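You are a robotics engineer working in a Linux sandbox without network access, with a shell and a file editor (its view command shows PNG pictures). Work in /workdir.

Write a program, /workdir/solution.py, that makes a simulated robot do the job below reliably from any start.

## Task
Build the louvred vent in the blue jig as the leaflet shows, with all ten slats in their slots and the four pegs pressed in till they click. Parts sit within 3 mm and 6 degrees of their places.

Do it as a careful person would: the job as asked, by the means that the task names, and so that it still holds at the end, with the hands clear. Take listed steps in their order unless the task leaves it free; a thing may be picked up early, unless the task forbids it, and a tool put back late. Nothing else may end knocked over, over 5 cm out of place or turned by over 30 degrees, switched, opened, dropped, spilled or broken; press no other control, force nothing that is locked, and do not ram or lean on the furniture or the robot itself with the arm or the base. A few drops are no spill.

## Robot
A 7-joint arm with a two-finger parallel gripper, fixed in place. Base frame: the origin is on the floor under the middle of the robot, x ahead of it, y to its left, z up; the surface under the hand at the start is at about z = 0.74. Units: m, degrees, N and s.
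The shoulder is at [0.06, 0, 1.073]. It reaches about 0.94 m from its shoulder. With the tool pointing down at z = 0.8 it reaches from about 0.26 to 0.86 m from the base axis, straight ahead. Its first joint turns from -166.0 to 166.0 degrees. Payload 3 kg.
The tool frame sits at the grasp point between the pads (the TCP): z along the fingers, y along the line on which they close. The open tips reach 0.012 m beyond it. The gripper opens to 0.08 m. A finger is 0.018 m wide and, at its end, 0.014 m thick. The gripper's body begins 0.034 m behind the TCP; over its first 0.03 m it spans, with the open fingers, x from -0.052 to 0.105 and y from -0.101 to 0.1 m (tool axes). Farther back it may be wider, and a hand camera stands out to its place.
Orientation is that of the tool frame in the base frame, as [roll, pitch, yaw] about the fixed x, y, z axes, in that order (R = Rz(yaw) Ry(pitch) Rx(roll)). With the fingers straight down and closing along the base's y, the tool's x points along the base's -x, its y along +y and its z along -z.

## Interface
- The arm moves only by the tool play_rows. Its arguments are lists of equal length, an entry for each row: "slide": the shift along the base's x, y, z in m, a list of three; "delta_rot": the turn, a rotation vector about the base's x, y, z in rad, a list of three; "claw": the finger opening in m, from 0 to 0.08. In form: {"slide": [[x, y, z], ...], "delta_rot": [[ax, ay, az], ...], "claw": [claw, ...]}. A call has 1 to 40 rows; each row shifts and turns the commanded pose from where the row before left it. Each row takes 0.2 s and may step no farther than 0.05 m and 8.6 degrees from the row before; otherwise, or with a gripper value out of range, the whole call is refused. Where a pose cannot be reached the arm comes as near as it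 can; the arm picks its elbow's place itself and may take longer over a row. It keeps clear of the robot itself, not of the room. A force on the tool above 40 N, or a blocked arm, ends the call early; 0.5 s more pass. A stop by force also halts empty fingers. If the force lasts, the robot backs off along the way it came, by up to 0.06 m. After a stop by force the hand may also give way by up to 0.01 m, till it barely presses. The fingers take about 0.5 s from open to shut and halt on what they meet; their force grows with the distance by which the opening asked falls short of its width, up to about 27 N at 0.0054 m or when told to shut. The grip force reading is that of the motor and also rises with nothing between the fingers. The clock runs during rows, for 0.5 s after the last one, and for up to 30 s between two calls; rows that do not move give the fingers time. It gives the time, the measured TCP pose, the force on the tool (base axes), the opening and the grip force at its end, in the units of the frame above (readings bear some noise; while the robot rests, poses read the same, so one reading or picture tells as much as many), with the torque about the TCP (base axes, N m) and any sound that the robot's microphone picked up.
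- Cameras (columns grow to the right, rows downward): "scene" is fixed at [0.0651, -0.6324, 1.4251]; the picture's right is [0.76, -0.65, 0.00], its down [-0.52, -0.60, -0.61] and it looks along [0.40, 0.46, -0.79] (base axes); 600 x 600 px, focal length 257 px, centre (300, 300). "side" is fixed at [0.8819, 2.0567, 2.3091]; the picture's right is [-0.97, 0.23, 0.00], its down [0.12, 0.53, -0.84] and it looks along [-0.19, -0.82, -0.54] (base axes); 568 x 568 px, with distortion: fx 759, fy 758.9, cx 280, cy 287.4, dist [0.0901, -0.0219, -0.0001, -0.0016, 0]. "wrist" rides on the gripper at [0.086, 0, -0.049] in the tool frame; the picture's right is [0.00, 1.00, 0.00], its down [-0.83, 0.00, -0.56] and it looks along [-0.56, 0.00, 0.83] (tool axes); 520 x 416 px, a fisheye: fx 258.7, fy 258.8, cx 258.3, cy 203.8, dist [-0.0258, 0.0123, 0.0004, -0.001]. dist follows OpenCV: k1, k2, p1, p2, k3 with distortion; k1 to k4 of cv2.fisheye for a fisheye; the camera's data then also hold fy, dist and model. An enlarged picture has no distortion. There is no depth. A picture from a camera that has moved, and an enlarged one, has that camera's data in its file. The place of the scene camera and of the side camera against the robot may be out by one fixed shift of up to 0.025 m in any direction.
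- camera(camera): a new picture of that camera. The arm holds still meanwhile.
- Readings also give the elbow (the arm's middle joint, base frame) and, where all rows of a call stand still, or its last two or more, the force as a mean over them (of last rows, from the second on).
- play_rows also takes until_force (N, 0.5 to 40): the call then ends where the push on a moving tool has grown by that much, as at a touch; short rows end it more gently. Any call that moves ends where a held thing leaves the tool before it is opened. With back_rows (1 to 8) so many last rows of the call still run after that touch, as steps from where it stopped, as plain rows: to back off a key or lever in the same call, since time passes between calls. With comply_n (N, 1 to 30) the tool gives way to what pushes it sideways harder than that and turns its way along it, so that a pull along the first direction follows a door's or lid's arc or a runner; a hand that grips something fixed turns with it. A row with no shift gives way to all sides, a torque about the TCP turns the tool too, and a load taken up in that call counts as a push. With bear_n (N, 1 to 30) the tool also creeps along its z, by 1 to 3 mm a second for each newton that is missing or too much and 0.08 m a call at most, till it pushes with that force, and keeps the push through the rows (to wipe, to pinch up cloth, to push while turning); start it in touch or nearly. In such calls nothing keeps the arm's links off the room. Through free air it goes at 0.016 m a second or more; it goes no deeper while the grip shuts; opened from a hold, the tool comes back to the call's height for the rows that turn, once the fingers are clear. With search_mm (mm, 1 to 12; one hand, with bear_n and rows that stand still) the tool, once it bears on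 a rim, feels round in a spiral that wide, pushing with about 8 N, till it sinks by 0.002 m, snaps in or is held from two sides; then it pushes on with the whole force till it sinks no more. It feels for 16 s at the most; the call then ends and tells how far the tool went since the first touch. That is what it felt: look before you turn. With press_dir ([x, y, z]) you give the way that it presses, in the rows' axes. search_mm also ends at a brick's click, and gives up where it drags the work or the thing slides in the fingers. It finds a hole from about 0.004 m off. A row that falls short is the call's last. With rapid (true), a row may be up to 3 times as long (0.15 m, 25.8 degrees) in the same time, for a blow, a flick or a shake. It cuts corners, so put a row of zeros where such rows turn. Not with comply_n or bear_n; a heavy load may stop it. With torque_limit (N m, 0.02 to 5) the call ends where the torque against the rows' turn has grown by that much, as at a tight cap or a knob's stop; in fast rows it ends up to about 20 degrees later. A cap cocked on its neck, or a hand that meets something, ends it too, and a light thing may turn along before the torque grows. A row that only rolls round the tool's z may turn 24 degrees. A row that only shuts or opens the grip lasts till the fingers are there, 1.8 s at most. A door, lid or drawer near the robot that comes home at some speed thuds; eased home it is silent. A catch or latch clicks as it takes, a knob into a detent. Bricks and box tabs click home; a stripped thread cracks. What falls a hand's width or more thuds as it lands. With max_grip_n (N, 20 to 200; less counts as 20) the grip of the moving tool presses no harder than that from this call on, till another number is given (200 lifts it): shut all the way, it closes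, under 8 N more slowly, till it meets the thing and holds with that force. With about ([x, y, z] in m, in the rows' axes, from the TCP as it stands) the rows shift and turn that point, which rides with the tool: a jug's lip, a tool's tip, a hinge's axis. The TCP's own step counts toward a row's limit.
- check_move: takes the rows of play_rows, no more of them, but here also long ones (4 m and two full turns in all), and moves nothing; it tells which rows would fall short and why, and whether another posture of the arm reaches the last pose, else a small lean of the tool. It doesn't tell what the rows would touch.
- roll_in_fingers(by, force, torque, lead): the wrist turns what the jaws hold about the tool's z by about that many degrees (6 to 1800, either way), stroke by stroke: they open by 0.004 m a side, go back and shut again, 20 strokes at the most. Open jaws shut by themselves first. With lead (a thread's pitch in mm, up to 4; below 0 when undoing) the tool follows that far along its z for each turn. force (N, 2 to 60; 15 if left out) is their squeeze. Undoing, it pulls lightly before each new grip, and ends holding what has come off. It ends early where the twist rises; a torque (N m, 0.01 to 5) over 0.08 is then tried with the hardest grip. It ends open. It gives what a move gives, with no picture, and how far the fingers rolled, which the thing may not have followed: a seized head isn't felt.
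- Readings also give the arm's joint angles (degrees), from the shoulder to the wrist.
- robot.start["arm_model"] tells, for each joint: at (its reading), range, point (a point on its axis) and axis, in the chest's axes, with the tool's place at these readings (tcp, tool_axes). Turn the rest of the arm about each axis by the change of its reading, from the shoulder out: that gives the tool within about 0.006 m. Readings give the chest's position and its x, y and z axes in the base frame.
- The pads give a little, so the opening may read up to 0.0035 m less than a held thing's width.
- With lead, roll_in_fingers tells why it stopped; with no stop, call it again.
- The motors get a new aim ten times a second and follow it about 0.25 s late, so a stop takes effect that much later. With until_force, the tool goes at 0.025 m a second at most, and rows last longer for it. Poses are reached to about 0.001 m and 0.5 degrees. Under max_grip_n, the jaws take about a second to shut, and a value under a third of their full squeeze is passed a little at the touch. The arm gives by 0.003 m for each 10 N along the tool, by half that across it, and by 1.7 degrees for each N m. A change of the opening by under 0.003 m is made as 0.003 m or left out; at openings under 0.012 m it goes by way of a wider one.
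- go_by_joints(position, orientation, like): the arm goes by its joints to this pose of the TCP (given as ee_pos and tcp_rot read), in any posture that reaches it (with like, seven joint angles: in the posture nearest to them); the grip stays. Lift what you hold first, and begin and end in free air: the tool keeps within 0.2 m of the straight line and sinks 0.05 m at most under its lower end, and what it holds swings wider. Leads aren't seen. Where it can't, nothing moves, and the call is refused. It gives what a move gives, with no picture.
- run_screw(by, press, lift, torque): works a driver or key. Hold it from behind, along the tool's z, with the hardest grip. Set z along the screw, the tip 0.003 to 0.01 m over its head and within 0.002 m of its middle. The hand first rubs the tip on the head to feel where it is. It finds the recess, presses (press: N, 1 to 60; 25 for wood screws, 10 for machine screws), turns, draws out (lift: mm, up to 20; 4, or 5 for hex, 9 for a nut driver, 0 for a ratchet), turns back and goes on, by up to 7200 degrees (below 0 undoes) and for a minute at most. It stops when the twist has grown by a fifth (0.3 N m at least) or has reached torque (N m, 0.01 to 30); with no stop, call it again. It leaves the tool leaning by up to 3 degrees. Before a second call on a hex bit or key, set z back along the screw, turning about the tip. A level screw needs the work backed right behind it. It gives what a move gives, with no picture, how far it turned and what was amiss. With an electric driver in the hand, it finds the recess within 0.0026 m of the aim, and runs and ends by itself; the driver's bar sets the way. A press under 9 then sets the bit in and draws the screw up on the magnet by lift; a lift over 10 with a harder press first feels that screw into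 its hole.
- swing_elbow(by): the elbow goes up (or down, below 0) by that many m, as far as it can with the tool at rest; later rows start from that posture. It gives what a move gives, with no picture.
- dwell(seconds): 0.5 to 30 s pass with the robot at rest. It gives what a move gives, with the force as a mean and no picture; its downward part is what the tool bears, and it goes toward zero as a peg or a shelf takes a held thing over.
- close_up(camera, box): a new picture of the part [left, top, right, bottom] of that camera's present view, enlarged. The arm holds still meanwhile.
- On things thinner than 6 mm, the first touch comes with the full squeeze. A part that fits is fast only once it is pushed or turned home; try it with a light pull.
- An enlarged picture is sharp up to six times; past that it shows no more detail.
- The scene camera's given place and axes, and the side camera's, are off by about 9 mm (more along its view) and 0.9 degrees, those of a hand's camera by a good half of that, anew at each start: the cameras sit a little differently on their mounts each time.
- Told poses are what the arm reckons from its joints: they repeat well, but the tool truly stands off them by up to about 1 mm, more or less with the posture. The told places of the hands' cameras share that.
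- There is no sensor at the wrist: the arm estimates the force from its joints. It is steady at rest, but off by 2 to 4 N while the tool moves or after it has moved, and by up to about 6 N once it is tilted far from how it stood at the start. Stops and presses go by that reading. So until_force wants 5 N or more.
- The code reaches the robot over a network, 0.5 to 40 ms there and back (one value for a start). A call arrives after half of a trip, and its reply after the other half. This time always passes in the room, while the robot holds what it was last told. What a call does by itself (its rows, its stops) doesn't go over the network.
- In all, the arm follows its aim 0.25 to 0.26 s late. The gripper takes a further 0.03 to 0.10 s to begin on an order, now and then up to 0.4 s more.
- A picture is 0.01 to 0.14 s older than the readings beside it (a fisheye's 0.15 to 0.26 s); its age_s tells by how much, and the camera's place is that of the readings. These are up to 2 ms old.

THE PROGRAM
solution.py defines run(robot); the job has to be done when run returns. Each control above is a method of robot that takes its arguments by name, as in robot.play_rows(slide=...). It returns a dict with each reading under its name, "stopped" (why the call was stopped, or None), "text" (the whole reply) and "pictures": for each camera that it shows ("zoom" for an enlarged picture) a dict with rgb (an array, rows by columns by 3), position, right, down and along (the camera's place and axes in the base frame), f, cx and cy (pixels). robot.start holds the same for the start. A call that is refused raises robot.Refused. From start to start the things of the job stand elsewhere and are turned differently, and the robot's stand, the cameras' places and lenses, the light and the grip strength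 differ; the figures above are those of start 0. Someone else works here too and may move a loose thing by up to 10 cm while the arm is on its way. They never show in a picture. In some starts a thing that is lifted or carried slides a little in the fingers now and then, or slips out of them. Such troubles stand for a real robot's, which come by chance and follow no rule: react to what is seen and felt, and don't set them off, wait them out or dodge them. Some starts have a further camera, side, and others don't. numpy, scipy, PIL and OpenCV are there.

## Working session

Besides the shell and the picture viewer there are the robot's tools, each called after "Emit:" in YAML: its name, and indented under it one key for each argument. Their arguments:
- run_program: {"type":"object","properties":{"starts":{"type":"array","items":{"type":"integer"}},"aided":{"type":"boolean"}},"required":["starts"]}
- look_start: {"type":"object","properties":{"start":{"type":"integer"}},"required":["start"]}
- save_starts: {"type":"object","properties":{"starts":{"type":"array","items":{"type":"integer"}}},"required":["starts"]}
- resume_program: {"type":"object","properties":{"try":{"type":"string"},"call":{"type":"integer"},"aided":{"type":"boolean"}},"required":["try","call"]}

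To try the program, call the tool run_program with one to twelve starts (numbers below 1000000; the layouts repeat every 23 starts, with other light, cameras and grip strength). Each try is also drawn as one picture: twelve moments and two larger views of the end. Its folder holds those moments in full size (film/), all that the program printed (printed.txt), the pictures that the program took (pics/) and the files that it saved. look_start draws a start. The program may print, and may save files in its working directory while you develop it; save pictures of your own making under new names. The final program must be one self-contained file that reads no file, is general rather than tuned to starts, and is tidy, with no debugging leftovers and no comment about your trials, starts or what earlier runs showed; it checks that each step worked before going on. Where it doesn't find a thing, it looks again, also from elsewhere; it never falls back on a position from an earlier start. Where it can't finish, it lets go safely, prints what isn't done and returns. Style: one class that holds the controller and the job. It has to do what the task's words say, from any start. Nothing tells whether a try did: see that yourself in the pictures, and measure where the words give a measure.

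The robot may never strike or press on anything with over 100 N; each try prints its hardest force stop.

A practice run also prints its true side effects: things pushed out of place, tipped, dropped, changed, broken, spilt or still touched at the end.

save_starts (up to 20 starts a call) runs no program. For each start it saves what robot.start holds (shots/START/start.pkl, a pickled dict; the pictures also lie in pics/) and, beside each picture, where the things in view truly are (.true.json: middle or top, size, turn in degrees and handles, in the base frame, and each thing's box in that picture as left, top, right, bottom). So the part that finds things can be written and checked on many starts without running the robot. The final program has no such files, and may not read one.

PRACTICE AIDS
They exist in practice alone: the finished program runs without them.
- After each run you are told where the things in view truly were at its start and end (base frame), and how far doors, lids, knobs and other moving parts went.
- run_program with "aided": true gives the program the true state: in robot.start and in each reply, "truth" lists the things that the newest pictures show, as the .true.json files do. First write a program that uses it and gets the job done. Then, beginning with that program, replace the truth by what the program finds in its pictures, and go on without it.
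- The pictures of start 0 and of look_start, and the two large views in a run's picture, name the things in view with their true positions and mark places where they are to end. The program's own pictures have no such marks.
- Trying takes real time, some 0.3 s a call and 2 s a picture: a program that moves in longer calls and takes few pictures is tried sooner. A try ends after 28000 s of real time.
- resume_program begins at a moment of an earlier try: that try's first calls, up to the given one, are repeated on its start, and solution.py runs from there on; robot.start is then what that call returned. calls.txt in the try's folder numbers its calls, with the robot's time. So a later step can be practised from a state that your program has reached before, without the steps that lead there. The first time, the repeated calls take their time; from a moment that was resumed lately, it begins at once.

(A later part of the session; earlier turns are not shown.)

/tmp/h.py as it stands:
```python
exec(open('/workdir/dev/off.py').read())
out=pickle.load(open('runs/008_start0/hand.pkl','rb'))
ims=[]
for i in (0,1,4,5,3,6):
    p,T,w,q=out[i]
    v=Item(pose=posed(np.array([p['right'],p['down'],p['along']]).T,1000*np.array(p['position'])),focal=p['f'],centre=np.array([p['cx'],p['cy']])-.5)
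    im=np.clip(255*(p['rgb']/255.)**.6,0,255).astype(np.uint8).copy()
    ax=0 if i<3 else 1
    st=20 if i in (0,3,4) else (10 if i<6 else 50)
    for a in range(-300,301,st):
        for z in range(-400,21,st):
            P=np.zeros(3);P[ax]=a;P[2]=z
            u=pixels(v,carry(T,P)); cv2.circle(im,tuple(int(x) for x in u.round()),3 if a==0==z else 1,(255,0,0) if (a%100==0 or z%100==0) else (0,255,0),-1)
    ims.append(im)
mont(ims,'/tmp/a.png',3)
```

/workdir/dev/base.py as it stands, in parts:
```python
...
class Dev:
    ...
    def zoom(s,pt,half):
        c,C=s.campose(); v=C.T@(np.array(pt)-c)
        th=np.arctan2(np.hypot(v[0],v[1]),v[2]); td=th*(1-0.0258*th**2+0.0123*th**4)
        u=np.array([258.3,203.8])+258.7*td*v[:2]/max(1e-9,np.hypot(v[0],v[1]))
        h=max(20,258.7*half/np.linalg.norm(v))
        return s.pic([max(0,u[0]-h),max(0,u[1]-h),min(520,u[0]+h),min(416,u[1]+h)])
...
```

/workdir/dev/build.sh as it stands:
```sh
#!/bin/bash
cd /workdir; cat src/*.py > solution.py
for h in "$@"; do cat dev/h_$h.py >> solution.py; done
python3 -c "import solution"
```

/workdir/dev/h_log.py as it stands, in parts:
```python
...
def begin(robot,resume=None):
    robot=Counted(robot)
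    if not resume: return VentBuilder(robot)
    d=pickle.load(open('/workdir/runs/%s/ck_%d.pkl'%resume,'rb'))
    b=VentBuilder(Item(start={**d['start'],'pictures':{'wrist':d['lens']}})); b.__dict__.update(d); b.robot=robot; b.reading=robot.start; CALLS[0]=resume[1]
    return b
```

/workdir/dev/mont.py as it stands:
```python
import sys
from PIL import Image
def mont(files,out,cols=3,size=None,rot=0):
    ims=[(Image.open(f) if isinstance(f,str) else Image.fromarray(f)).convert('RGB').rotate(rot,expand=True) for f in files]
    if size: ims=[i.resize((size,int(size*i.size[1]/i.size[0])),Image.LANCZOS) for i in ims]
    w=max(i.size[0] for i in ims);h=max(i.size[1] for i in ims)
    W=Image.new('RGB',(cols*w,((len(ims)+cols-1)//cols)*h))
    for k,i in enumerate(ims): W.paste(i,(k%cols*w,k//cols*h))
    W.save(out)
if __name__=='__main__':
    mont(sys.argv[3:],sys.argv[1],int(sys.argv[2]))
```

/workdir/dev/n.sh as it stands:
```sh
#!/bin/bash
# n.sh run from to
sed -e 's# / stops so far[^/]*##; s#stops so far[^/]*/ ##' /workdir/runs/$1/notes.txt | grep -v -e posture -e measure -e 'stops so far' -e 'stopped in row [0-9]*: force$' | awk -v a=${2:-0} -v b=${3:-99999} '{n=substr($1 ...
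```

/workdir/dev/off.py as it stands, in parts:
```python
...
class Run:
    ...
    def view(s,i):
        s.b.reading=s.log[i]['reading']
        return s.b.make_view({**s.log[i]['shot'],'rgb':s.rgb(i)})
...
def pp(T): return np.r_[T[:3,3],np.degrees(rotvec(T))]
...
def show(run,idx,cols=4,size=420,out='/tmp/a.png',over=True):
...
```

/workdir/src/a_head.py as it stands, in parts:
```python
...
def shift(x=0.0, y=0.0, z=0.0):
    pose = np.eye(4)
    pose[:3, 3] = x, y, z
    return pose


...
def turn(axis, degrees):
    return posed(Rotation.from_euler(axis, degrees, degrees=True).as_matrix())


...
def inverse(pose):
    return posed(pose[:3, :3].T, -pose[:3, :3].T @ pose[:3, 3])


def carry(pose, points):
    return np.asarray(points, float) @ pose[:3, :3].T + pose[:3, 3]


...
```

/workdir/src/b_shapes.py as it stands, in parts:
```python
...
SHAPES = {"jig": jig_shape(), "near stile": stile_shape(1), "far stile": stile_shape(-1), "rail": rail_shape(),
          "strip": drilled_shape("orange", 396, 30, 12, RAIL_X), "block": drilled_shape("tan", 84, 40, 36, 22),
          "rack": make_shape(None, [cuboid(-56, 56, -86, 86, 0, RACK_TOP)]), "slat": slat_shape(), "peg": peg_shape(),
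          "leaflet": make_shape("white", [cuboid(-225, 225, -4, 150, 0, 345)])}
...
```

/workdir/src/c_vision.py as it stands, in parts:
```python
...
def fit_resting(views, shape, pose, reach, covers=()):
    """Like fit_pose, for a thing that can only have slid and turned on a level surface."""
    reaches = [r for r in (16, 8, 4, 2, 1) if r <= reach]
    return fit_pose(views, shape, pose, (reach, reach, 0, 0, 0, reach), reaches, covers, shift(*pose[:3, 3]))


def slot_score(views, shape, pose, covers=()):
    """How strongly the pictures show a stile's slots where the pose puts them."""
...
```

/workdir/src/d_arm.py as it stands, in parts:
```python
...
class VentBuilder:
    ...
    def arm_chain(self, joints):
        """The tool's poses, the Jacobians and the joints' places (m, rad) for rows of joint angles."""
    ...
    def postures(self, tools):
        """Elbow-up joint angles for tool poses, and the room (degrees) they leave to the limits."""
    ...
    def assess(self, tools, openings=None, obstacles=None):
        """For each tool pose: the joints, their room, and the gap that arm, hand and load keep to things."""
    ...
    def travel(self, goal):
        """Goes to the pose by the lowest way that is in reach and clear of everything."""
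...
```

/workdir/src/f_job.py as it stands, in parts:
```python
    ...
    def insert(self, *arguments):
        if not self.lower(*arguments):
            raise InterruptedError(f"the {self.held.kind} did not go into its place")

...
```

```bash
cd /workdir && dev/n.sh 019_start1 145 200 | cut -c1-120 | head -14; echo; dev/n.sh 019_start3 560 720 | cut -c1-100 | head -32; grep -e '^\[21[3-7]\]' runs/019_start11/notes.txt | cut -c1-200; grep -B3 'passed its limit' runs/019_start12/notes.txt | cut -c1-150
cat > /tmp/s.py <<'E'
exec(open('/workdir/dev/off.py').read())
ims=show('019_start11',[24,25,26,27,28,29,30,31,57],over=False,out=None)+show('019_start1',[43,44,48],over=False,out=None)
mont(ims,'/tmp/a.png',6,260)
r=Run('019_start11')
for k in (24,56,82): print([(pp(inverse(r.b.jig)@t.pose)[[0,1,5]],round(t.score,2)) for t in r.log[k]['things'] if t.kind=='block'])
E
python3 /tmp/s.py
```

```text
[145]   placed 41 0.98 (0.21 0.1 0.34 -0.01 -0.23 -0.01) (0.21 0.13 1.12)
[146] CHECKPOINT far stile 146 t 242.2
[146] move aside rail (-453.51 196.1 -8.8 0 -0 177.46) (-481.8 167.82 -8.72 0.01 0.01 117.46)
[149] pick rail 42 share 0.93 0.92 (-0.45 0.56 -0 0 0 -0.06) 48 (0 1.87 41.61 48.46 -17.76 -168.99)
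[152]   grip 35.6 (0.54 0.23 -0.97 0.19 -0.06 -0.23) [-1.5, 2.3, 1.8]
[159]   in hand 44 0.68 (2.11 -4.61 0.09) 35.6
[159]   SLID
[159]   TRUE-BIG rail (1.6 3.23 -2.2) 13 (47)
[164]   down (0, 0) 4.89 [0.2, 1.3, 3.8]
[172] pick rail 46 share 0.89 0.89 (-0.31 0.7 0 -0 0 -0.01) 52 (0 0 37.7 -49.61 0 173.03)
[179]   grip 36.0 (-0.27 0.68 -0.13 -0.02 0 -0.29) [-0.9, 0.5, -2.3]
[184]   in hand 48 0.74 (2.21 1.7 0.79) 35.9
[184]   SLID
[184]   true rail (0.69 0.02 0.18) 0 (41)

[562]   grip 14.9 (0.04 -0.28 -0.17 -0.1 0 -0.18) [-0.4, 0.8, 1.0]
[567]   in hand 110 0.77 (0.03 -0.22 -1.45) 14.9
[569]   down (0 0) 2.27 [-0.3, 1.0, -0.7]
[573]       > out of reach, approached as far as the arm can: row 21 (row 21: joint 5, 6 at its end 
[573] SETBACK the arm did not get where it was to go
[574] CHECKPOINT setback 574 t 881.9
[596] hole (-0.66 -0.38 -13.34)
[598] pick peg 121 share 0.75 0.75 (0.06 0.01 0.56 -0.3 -0 0.03) 30 (-7.1 0 9.19 0 -50 0)
[607]   grip 14.9 (0.16 0.35 0.01 0.02 0.06 0.07) [-1.2, 1.3, 1.7]
[612]   in hand 123 0.58 (-1.51 0.91 -2.31) 14.9
[617]   down (0 0) 21.07 [-2.9, 3.2, 4.0]
[623]   down (1.6 0) 21.17 [-0.5, 4.5, 1.8]
[629]   down (0.8 1.39) 20.97 [-1.0, 4.6, 0.8]
[635]   down (-0.8 1.39) 21.07 [-1.0, 3.8, 0.6]
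[641]   down (-1.6 0) 20.77 [-0.8, 1.0, 0.3]
[647]   down (-0.8 -1.39) 21.37 [-0.5, 1.7, 0.6]
[653]   down (0.8 -1.39) 21.57 [-1.5, 2.6, 1.5]
[659]   down (3.2 0) 21.77 [-1.7, 4.5, 3.9]
[665]   down (2.59 1.88) 20.77 [-1.9, 2.4, 0.3]
[670]   down (0.99 3.04) 21.27 [-2.1, 2.6, 0.4]
[676]   down (-0.99 3.04) 20.97 [-2.5, 2.2, 0.3]
[680]   down (-2.59 1.88) 20.77 [-1.9, 1.0, -0.1]
[685]   down (-3.2 0) 20.67 [-0.6, 3.0, 1.8]
[691]   down (-2.59 -1.88) 20.87 [-1.0, 2.9, 1.0]
[697]   down (-0.99 -3.04) 20.87 [-1.3, 2.9, 0.2]
[703]   down (0.99 -3.04) 20.57 [-2.2, 3.1, 1.7]
[709]   down (2.59 -1.88) 20.97 [-2.9, 2.5, 0.3]
[715]   down (0 0) 20.57 [-1.2, 3.2, 0.6]
[716] SETBACK the peg did not go into its place
[717] CHECKPOINT setback 717 t 1047.7
[720]   in hand 124 0.85 (-0.19 -0.18 -1.25) 14.9
[217]       > stopped in row 8: force
[217] SETBACK something is in the way at the peg
[98] move aside peg (-155.94 -129.46 1.55 22.74 95.68 -19.93) (-335.79 190.07 -0.95 -2.4 83.98 2.62)
[98] posture (-38.2 46.2 26.2 102 -54.6 16.5 -142.3) (-10.9 41.1 0.05 106.55 0.09 7.35 -180.18)
[102] pick peg 32 share 0.86 0.86 (0.05 -0.77 -0.35 0.66 0 0.09) 48 (-8 0 -20 -39.04 -83.72 39.04)
[111]       > stopped in row 2: the force on the tool passed its limit at 40 N (the readings are from after the stop); the commanded pose is now the m
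[(array([369.97, 124.85,   0.09]), np.float64(0.78)), (array([-369.7 ,  125.01,   -0.07]), np.float64(0.7))]
[(array([370.06, 124.9 ,   0.08]), np.float64(0.71)), (array([-382.87,  237.6 ,  125.81]), np.float64(0.52))]
[(array([369.74, 125.01,   0.1 ]), np.float64(0.72)), (array([-382.93,  237.65,  125.76]), np.float64(0.49))]
```

View /tmp/a.png

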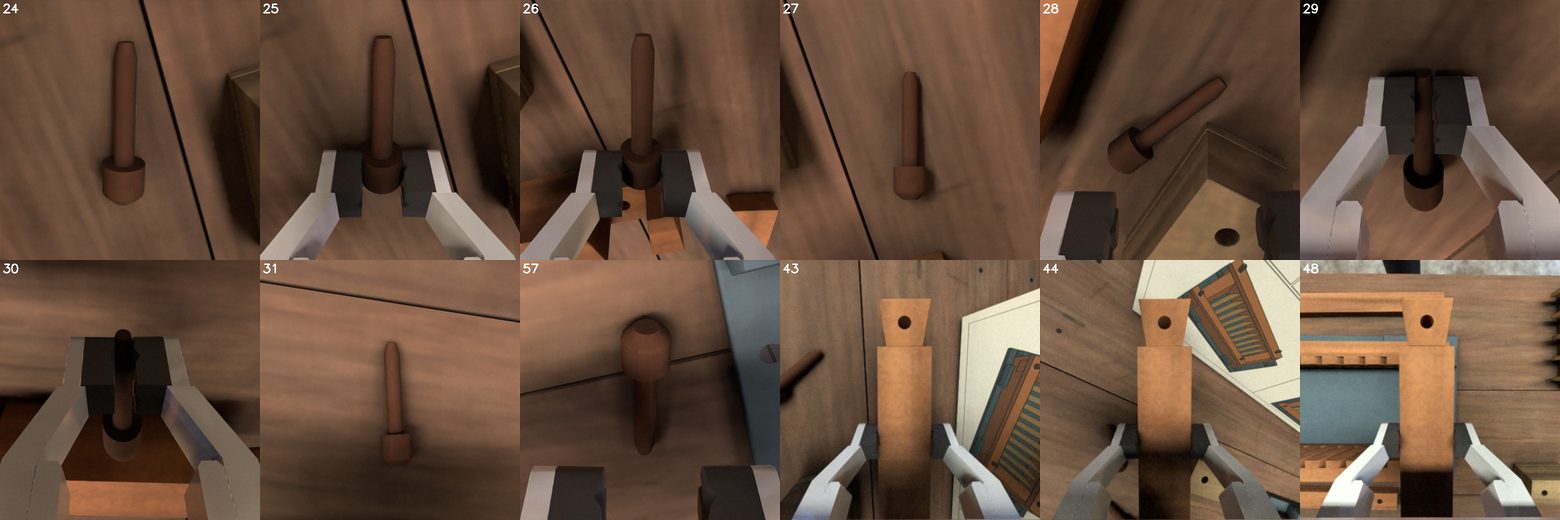

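```bash
cd /workdir && awk '{n=substr($1,2)+0; if(n>=76&&n<=125)print}' runs/019_start11/notes.txt | grep posture; grep -e '^\[5[56][0-9]\]' -e '^\[57[0-3]' runs/019_start3/notes.txt | grep posture;  grep -e '^\[5[12][0-9]\]' runs/019_start7/notes.txt | grep posture
cat > /tmp/s.py <<'E'
exec(open('/workdir/dev/off.py').read())
r=Run('019_start11')
for k in (57,68,79,80): print(r.log[k]['reading']['gripper_width'], carry(inverse(r.b.jig),1000*np.array(r.log[k]['reading']['ee_pos'])),r.log[k]['reading']['force'])
for s,ks in ((3,(109,110,122,123)),(7,(-1,))):
    r=Run(f'019_start{s}')
    for k in ks: print(s,k,r.log[k]['reading']['joint angles'])
E
python3 /tmp/s.py
```

```text
[100] posture (53.8 40.3 25.4 107 -67.8 25.2 -102.8) (86.69 36.66 -9.58 111.66 -28.84 10.85 -126.02)
[551] posture (0.5 30.2 33.7 117 -25.9 40 -84.1) (33.56 25.12 -0 117.93 -0.03 36.91 -101.49)
[524] posture (11.8 2.4 32.5 165.2 -138 24 -17.1) (38.36 1.69 6.34 164.99 -138.05 23.06 -16.24)
[528] posture (-54.6 -10 84.1 141.4 -163.5 -32.8 -4.5) (34.53 -27.24 -0.16 172.6 -3.9 26.98 -163.45)
0.0204 [246.41 -41.33  63.38] [-1.0, -0.8, 1.3]
0.0201 [246.27 -41.75  62.58] [-0.1, -3.0, 2.9]
0.0201 [246.91 -41.82  62.68] [-0.9, -1.1, 0.0]
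0.0146 [246.69 -41.22   8.28] [-0.4, 0.3, -0.8]
3 109 [56.4, 59.0, -0.7, 75.1, -35.1, 53.0, -64.4]
3 110 [-5.2, 3.0, 41.8, 154.5, 93.7, 48.6, -152.1]
3 122 [72.1, 71.4, 5.8, 52.4, -42.1, 69.7, -59.6]
3 123 [-18.0, 1.1, 58.0, 154.5, 91.8, 43.0, -147.0]
7 -1 [12.3, 18.1, 30.5, 162.3, -143.3, 36.8, -15.2]
```

```bash
cd /workdir && cat > /tmp/s.py <<'E'
exec(open('/workdir/dev/off.py').read())
r=Run('019_start11'); ims=show(r,[32,33,34,35],over=False,out=None)
fs=sorted(glob.glob(r.dir+'/film/*')); print([os.path.basename(f) for f in fs][:6]); print([r.log[k]['reading']['t'] for k in range(28,37)])
ims+=[cv2.imread(f)[150:400,150:450,::-1].copy() for f in fs[2:6]]
mont(ims,'/tmp/a.png',4,330)
E
python3 /tmp/s.py
```

```text
['00_0s.png', '01_42s.png', '02_97s.png', '03_144s.png', '04_208s.png', '05_328s.png']
[135.7, 144.3, 158.7, 171.4, 177.0, 184.4, 193.9, 200.9, 214.6]
```

View /tmp/a.png

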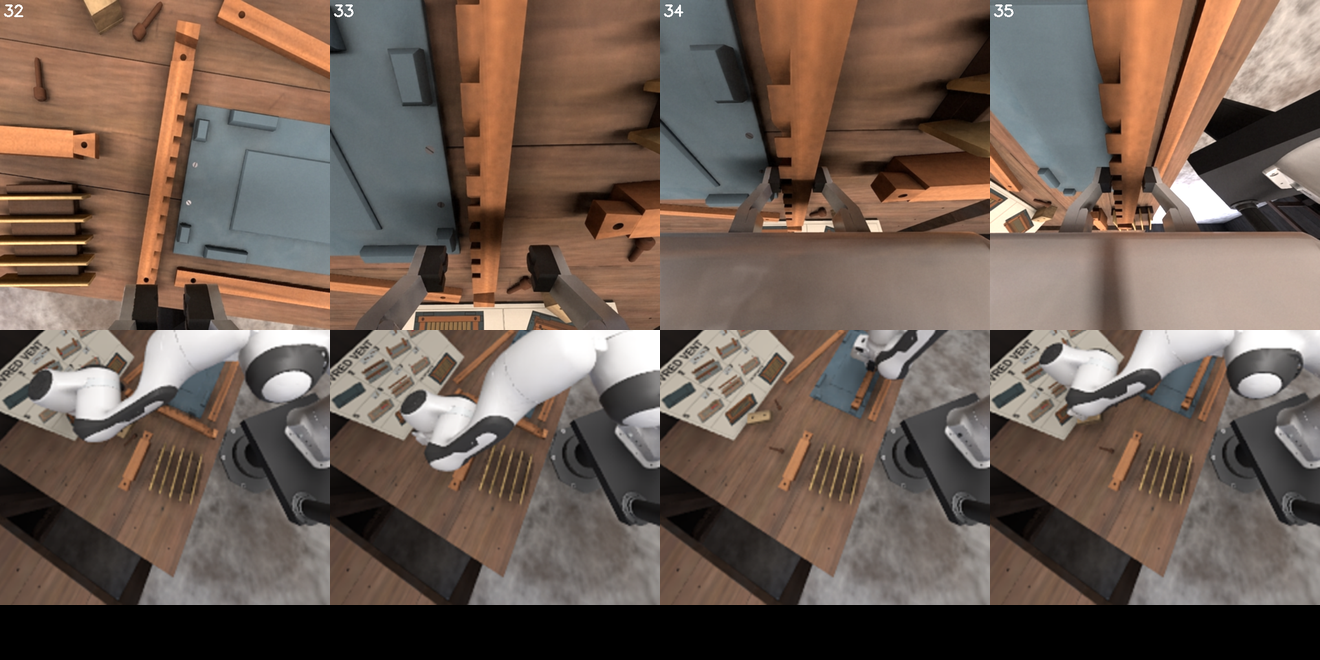

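```bash
cd /workdir && cat > /tmp/s.py <<'E'
exec(open('/workdir/dev/off.py').read())
r=Run('019_start11'); b=r.b
def T(k): b.reading=r.log[k]['reading']; return b.tool
def fol(path,**k):
    j,room,gap=b.assess(path); print(' z',np.array(path)[:,2,3].round()-740,'\n gap',gap.round(),'\n j5',j[:,4].round(),'\n j6',j[:,5].round(),'\n j7',j[:,6].round()); return True
b.follow=fol; b.robot=Item(go_by_joints=lambda **k:b.reading)
b.things=r.log[30]['things']; b.held=[t for t in b.things if np.allclose(t.pose,r.log[30]['held'].pose)][0]; b.opening=0
for k in (28,29,30,31): print(r.log[k]['reading']['joint angles'])
g=T(30); b.aim=shift(z=55)@T(29); b.travel(g)
b.held=None; b.things=r.log[31]['things']; g=T(31); b.aim=shift(z=20)@T(30); b.travel(g)
T(31); j=np.linspace(b.joints,b.postures([b.tool])[0][0],7); print(b.arm_chain(j)[1]*1000)
E
python3 /tmp/s.py; sed -n 84,101p runs/019_start11/calls.txt | tr '\n' ';'
```

```text
[68.8, 47.0, 5.5, 86.8, 8.9, 51.2, 84.0]
[68.9, 53.3, 5.6, 84.5, 8.8, 47.2, 83.2]
[51.0, 59.8, 34.6, 80.2, -47.2, 45.8, -131.2]
[53.8, 40.3, 25.4, 107.0, -67.8, 25.2, -102.8]
 z [ 91. 111. 130. 130. 130. 130. 130. 130. 130. 130. 130. 130. 130. 130. 130. 130. 130. 130. 130. 130. 130. 130. 130. 130. 130. 130. 130. 130. 130. 130. 130. 130. 130. 130. 130. 130. 130. 130. 130.
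 130. 130. 130. 130. 130. 130. 111.  91.  72.  53.] 
 gap [35. 40. 40. 40. 40. 40. 40. 40. 40. 40. 40. 40. 40. 40. 40. 40. 40. 40. 40. 40. 40. 40. 40. 40. 40. 40. 40. 40. 40. 40. 40. 40. 40. 40. 40. 40. 40. 40. 40. 40. 40. 40. 40. 40. 40. 40. 40. 33. 26.] 
 j5 [ 13.  13.  13.  12.  11.  10.   9.   8.   7.   6.   5.   4.   3.   2.   1.  -0.  -1.  -2.  -3.  -4.  -5.  -6.  -7.  -7.  -8.  -9.  -9. -10. -10. -11. -11. -11. -11. -11. -11. -11. -11. -11. -10.
  -9.  -9.  -8.  -7.  -6.  -5.  -5.  -5.  -5.  -5.] 
 j6 [53. 55. 57. 58. 60. 61. 63. 64. 65. 66. 67. 68. 68. 69. 69. 69. 69. 69. 69. 68. 68. 67. 66. 65. 64. 63. 62. 61. 60. 58. 57. 56. 54. 53. 52. 50. 49. 48. 47. 46. 45. 44. 44. 43. 42. 41. 39. 38. 36.] 
 j7 [  82.   82.   83.   78.   72.   67.   62.   57.   52.   47.   42.   36.   31.   26.   21.   16.   10.    5.   -0.   -6.  -11.  -16.  -22.  -27.  -32.  -38.  -43.  -49.  -54.  -60.  -65.  -71.  -77.
  -83.  -88.  -94. -101. -107. -113. -119. -126. -132. -139. -146. -152. -152. -152. -152. -152.]
 z [79. 86. 92.] 
 gap [30. 40. 38.] 
 j5 [-11. -18. -29.] 
 j6 [28. 19. 11.] 
 j7 [-146. -138. -126.]
[[190.74 666.33 832.12]
 [184.27 661.45 820.4 ]
 [180.92 658.47 813.37]
 [180.32 657.56 811.03]
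 [182.05 658.72 813.4 ]
 [185.69 661.8  820.51]
 [190.8  666.5  832.4 ]]
84 144.3 s play_rows;85 144.4 s close_up;86 145.7 s play_rows;87 147.2 s play_rows;88 156.0 s play_rows;89 158.7 s play_rows;90 158.7 s close_up;91 160.6 s play_rows;92 161.6 s play_rows;93 162.5 s play_rows;94 164.5 s play_rows;95 165.4 s play_rows;96 166.9 s play_rows;97 168.3 s play_rows;98 169.6 s play_rows;99 171.4 s play_rows;100 171.4 s close_up;101 173.8 s go_by_joints;
```

```bash
cd /workdir && cat > dev/h_x.py <<'E'

def run(robot):
    b = begin(robot,('019_start11',52)); b.aim=b.tool
    robot.close_up(camera='scene',box=[150,150,350,350])
    p=b.postures([b.tool])[0][0]
    r=robot.go_by_joints(position=b.reading['ee_pos'],orientation=b.reading['tcp_rot'],like=p.tolist()); print(r['text'][:400])
    robot.close_up(camera='scene',box=[150,150,350,350])
E
bash dev/build.sh log x; rm -f notes.txt
```

```text
(no output)
```

Emit:
resume_program:
  try: "019_start11"
  call: 100

```text
start 11: the program ran to its end; ended at 173 s after 3 calls; force stops 0; side effects: lv block0 was pushed out of place; picture: runs/020_start11/film.png
truly, at the start (base frame, m): near louvre stile middle [0.285, 0.489, 0.76], turned -136.0 degrees; dovetailed rail middle [0.164, 0.642, 0.76], turned 50.0 degrees; cover strip middle [0.341, 0.201, 0.746], turned -46.0 degrees; louvre slat middle [0.04, 0.473, 0.77], turned -98.0 degrees; louvre slat middle [0.06, 0.499, 0.77], turned -98.0 degrees; louvre slat middle [0.079, 0.526, 0.77], turned -96.0 degrees; louvre slat middle [0.099, 0.552, 0.77], turned -98.0 degrees; louvre slat middle [0.118, 0.579, 0.77], turned -98.0 degrees; far louvre stile middle [0.665, 0.109, 0.76], turned 46.0 degrees; dovetailed rail middle [0.791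, 0.017, 0.76], turned 54.0 degrees; cover strip middle [0.59, 0.458, 0.746], turned -60.0 degrees; louvre slat middle [0.613, -0.104, 0.77], turned -132.0 degrees; louvre slat middle [0.638, -0.083, 0.77], turned -132.0 degrees; louvre slat middle [0.664, -0.062, 0.77], turned -132.0 degrees; louvre slat middle [0.689, -0.041, 0.77], turned -132.0 degrees; louvre slat middle [0.715, -0.02, 0.77], turned -132.0 degrees
truly, at the end (base frame, m): near louvre stile middle [0.285, 0.489, 0.76], turned -136.0 degrees; dovetailed rail middle [0.164, 0.642, 0.76], turned 50.0 degrees; cover strip middle [0.341, 0.201, 0.746], turned -46.0 degrees; louvre slat middle [0.04, 0.473, 0.77], turned -98.0 degrees; louvre slat middle [0.06, 0.499, 0.77], turned -98.0 degrees; louvre slat middle [0.079, 0.526, 0.77], turned -96.0 degrees; louvre slat middle [0.099, 0.552, 0.77], turned -98.0 degrees; louvre slat middle [0.118, 0.579, 0.77], turned -98.0 degrees; far louvre stile middle [0.665, 0.109, 0.76], turned 46.0 degrees; dovetailed rail middle [0.791, 0.017, 0.76], turned 54.0 degrees; cover strip middle [0.59, 0.458, 0.746], turned -60.0 degrees; louvre slat middle [0.613, -0.104, 0.77], turned -132.0 degrees; louvre slat middle [0.638, -0.083, 0.77], turned -132.0 degrees; louvre slat middle [0.664, -0.062, 0.77], turned -132.0 degrees; louvre slat middle [0.689, -0.041, 0.77], turned -132.0 degrees; louvre slat middle [0.715, -0.02, 0.77], turned -132.0 degrees
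t: 173.2
ee_pos: [0.19, 0.6668, 0.8322]
tcp_rot: [-179.9, -24.9, 53.3]
force: [-2.1, -1.0, 0.4]
torque: [0.13, -0.19, -0.17]
gripper_width: 0.0123
grip_force: 0.0
joint angles: [84.6, 36.5, -7.5, 111.3, -32.0, 11.7, -123.7]
elbow: [0.095, 0.2521, 1.2779]
chest position: [-0.0, 0.0001, 1.0731]
chest axes: [[1.0, 0.0, 0.0], [0.0, 1.0, 0.0], [0.0, 0.0, 1.0]]
```

```bash
cd /workdir && python3 -c "
import sys,glob,cv2; sys.path.insert(0,'dev')
from mont import mont
mont([cv2.imread(f)[...,::-1].copy() for f in sorted(glob.glob('runs/020_start11/pics/*zoom.png'))[-2:]],'/tmp/a.png',2,400)"
```

```text
(no output)
```

View /tmp/a.png

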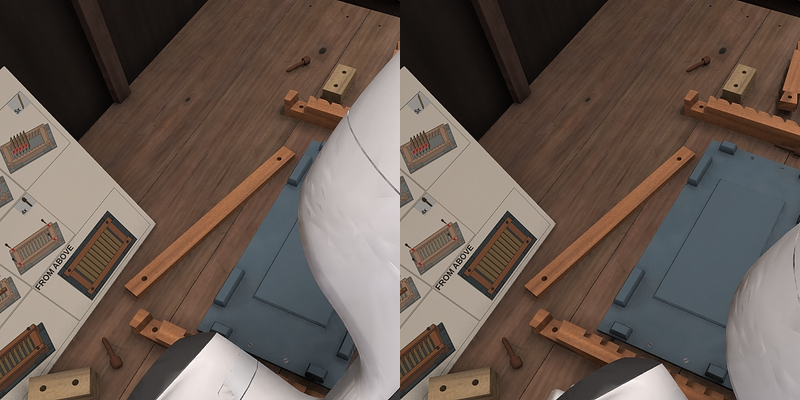

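```bash
cd /workdir
cat > /tmp/s.py <<'E'
exec(open('/workdir/dev/off.py').read())
import re
ims=[]
for d in ['017_start0','017_start2','017_start9']+[f'019_start{s}' for s in (1,3,5,7,11,12)]:
    r=Run(d)
    for m in re.finditer(r'pick (\w+ stile) (\d+)',open(r.dir+'/notes.txt').read()):
        k=int(m.group(2)); t=[t for t in r.log[k]['things'] if t.kind==m.group(1)][0]; other='far stile' if t.kind=='near stile' else 'near stile'
        out=[]
        for v in (r.view(k-1),r.view(k)):
            p,_=fit_resting([r.view(k-1),r.view(k)],SHAPES[t.kind],t.pose,4)
            out.append(np.array([slot_score([v],SHAPES[kk],p@turn('z',a)) for kk,a in ((t.kind,0),(other,180),(t.kind,180),(other,0))]))
        print(d,t.kind,*out)
E
python3 /tmp/s.py
```

```text
017_start0 near stile [0.66 0.46 0.33 0.33] [0.56 0.21 0.14 0.16]
017_start0 far stile [0.7  0.48 0.3  0.3 ] [0.34 0.37 0.03 0.03]
017_start2 near stile [0.67 0.48 0.4  0.41] [0.55 0.24 0.1  0.1 ]
017_start2 far stile [0.72 0.47 0.31 0.32] [0.55 0.23 0.06 0.09]
017_start9 near stile [0.67 0.44 0.34 0.33] [0.58 0.25 0.13 0.16]
017_start9 far stile [0.71 0.48 0.39 0.4 ] [0.57 0.26 0.1  0.13]
019_start1 near stile [0.63 0.44 0.26 0.26] [0.49 0.34 0.18 0.17]
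019_start1 far stile [0.43 0.25 0.44 0.4 ] [0.42 0.33 0.12 0.1 ]
019_start3 near stile [0.62 0.48 0.23 0.24] [0.47 0.19 0.18 0.21]
019_start3 far stile [0.57 0.4  0.36 0.36] [0.49 0.36 0.15 0.13]
019_start5 near stile [0.66 0.44 0.32 0.32] [0.56 0.32 0.13 0.07]
019_start5 near stile [0.69 0.45 0.35 0.34] [0.6  0.34 0.16 0.08]
019_start5 far stile [0.72 0.5  0.32 0.31] [0.49 0.26 0.07 0.11]
019_start7 near stile [0.67 0.45 0.32 0.32] [0.47 0.16 0.15 0.21]
019_start7 far stile [0.73 0.53 0.37 0.36] [0.53 0.21 0.09 0.08]
019_start11 near stile [0.71 0.47 0.42 0.42] [0.56 0.35 0.14 0.08]
019_start11 far stile [0.74 0.55 0.36 0.35] [0.59 0.28 0.07 0.11]
019_start12 near stile [0.51 0.7  0.32 0.31] [0.25 0.54 0.09 0.07]
019_start12 far stile [0.43 0.62 0.31 0.3 ] [0.22 0.5  0.15 0.12]
```

```bash
cd /workdir && ls && wc -l src/*.py dev/*.py && cat dev/build.sh dev/n.sh
```

```text
dev
pics
runs
shots
solution.py
src
start0
  101 src/a_head.py
  229 src/b_shapes.py
  266 src/c_vision.py
  232 src/d_arm.py
  203 src/e_look.py
  354 src/f_job.py
   27 dev/ba.py
   50 dev/base.py
   11 dev/ed.py
   33 dev/h_hand.py
   59 dev/h_log.py
   11 dev/h_survey.py
   14 dev/h_t.py
    7 dev/h_x.py
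   68 dev/meas.py
   11 dev/mont.py
   34 dev/off.py
   22 dev/plansim.py
   27 dev/worlds.py
 1759 total
#!/bin/bash
cd /workdir; cat src/*.py > solution.py
for h in "$@"; do cat dev/h_$h.py >> solution.py; done
python3 -c "import solution"
#!/bin/bash
# n.sh run from to
sed -e 's# / stops so far[^/]*##; s#stops so far[^/]*/ ##' /workdir/runs/$1/notes.txt | grep -v -e posture -e measure -e 'stops so far' -e 'stopped in row [0-9]*: force$' | awk -v a=${2:-0} -v b=${3:-99999} '{n=substr($1,2)+0; if(n>=a&&n<=b)print}' | cut -c1-170
```

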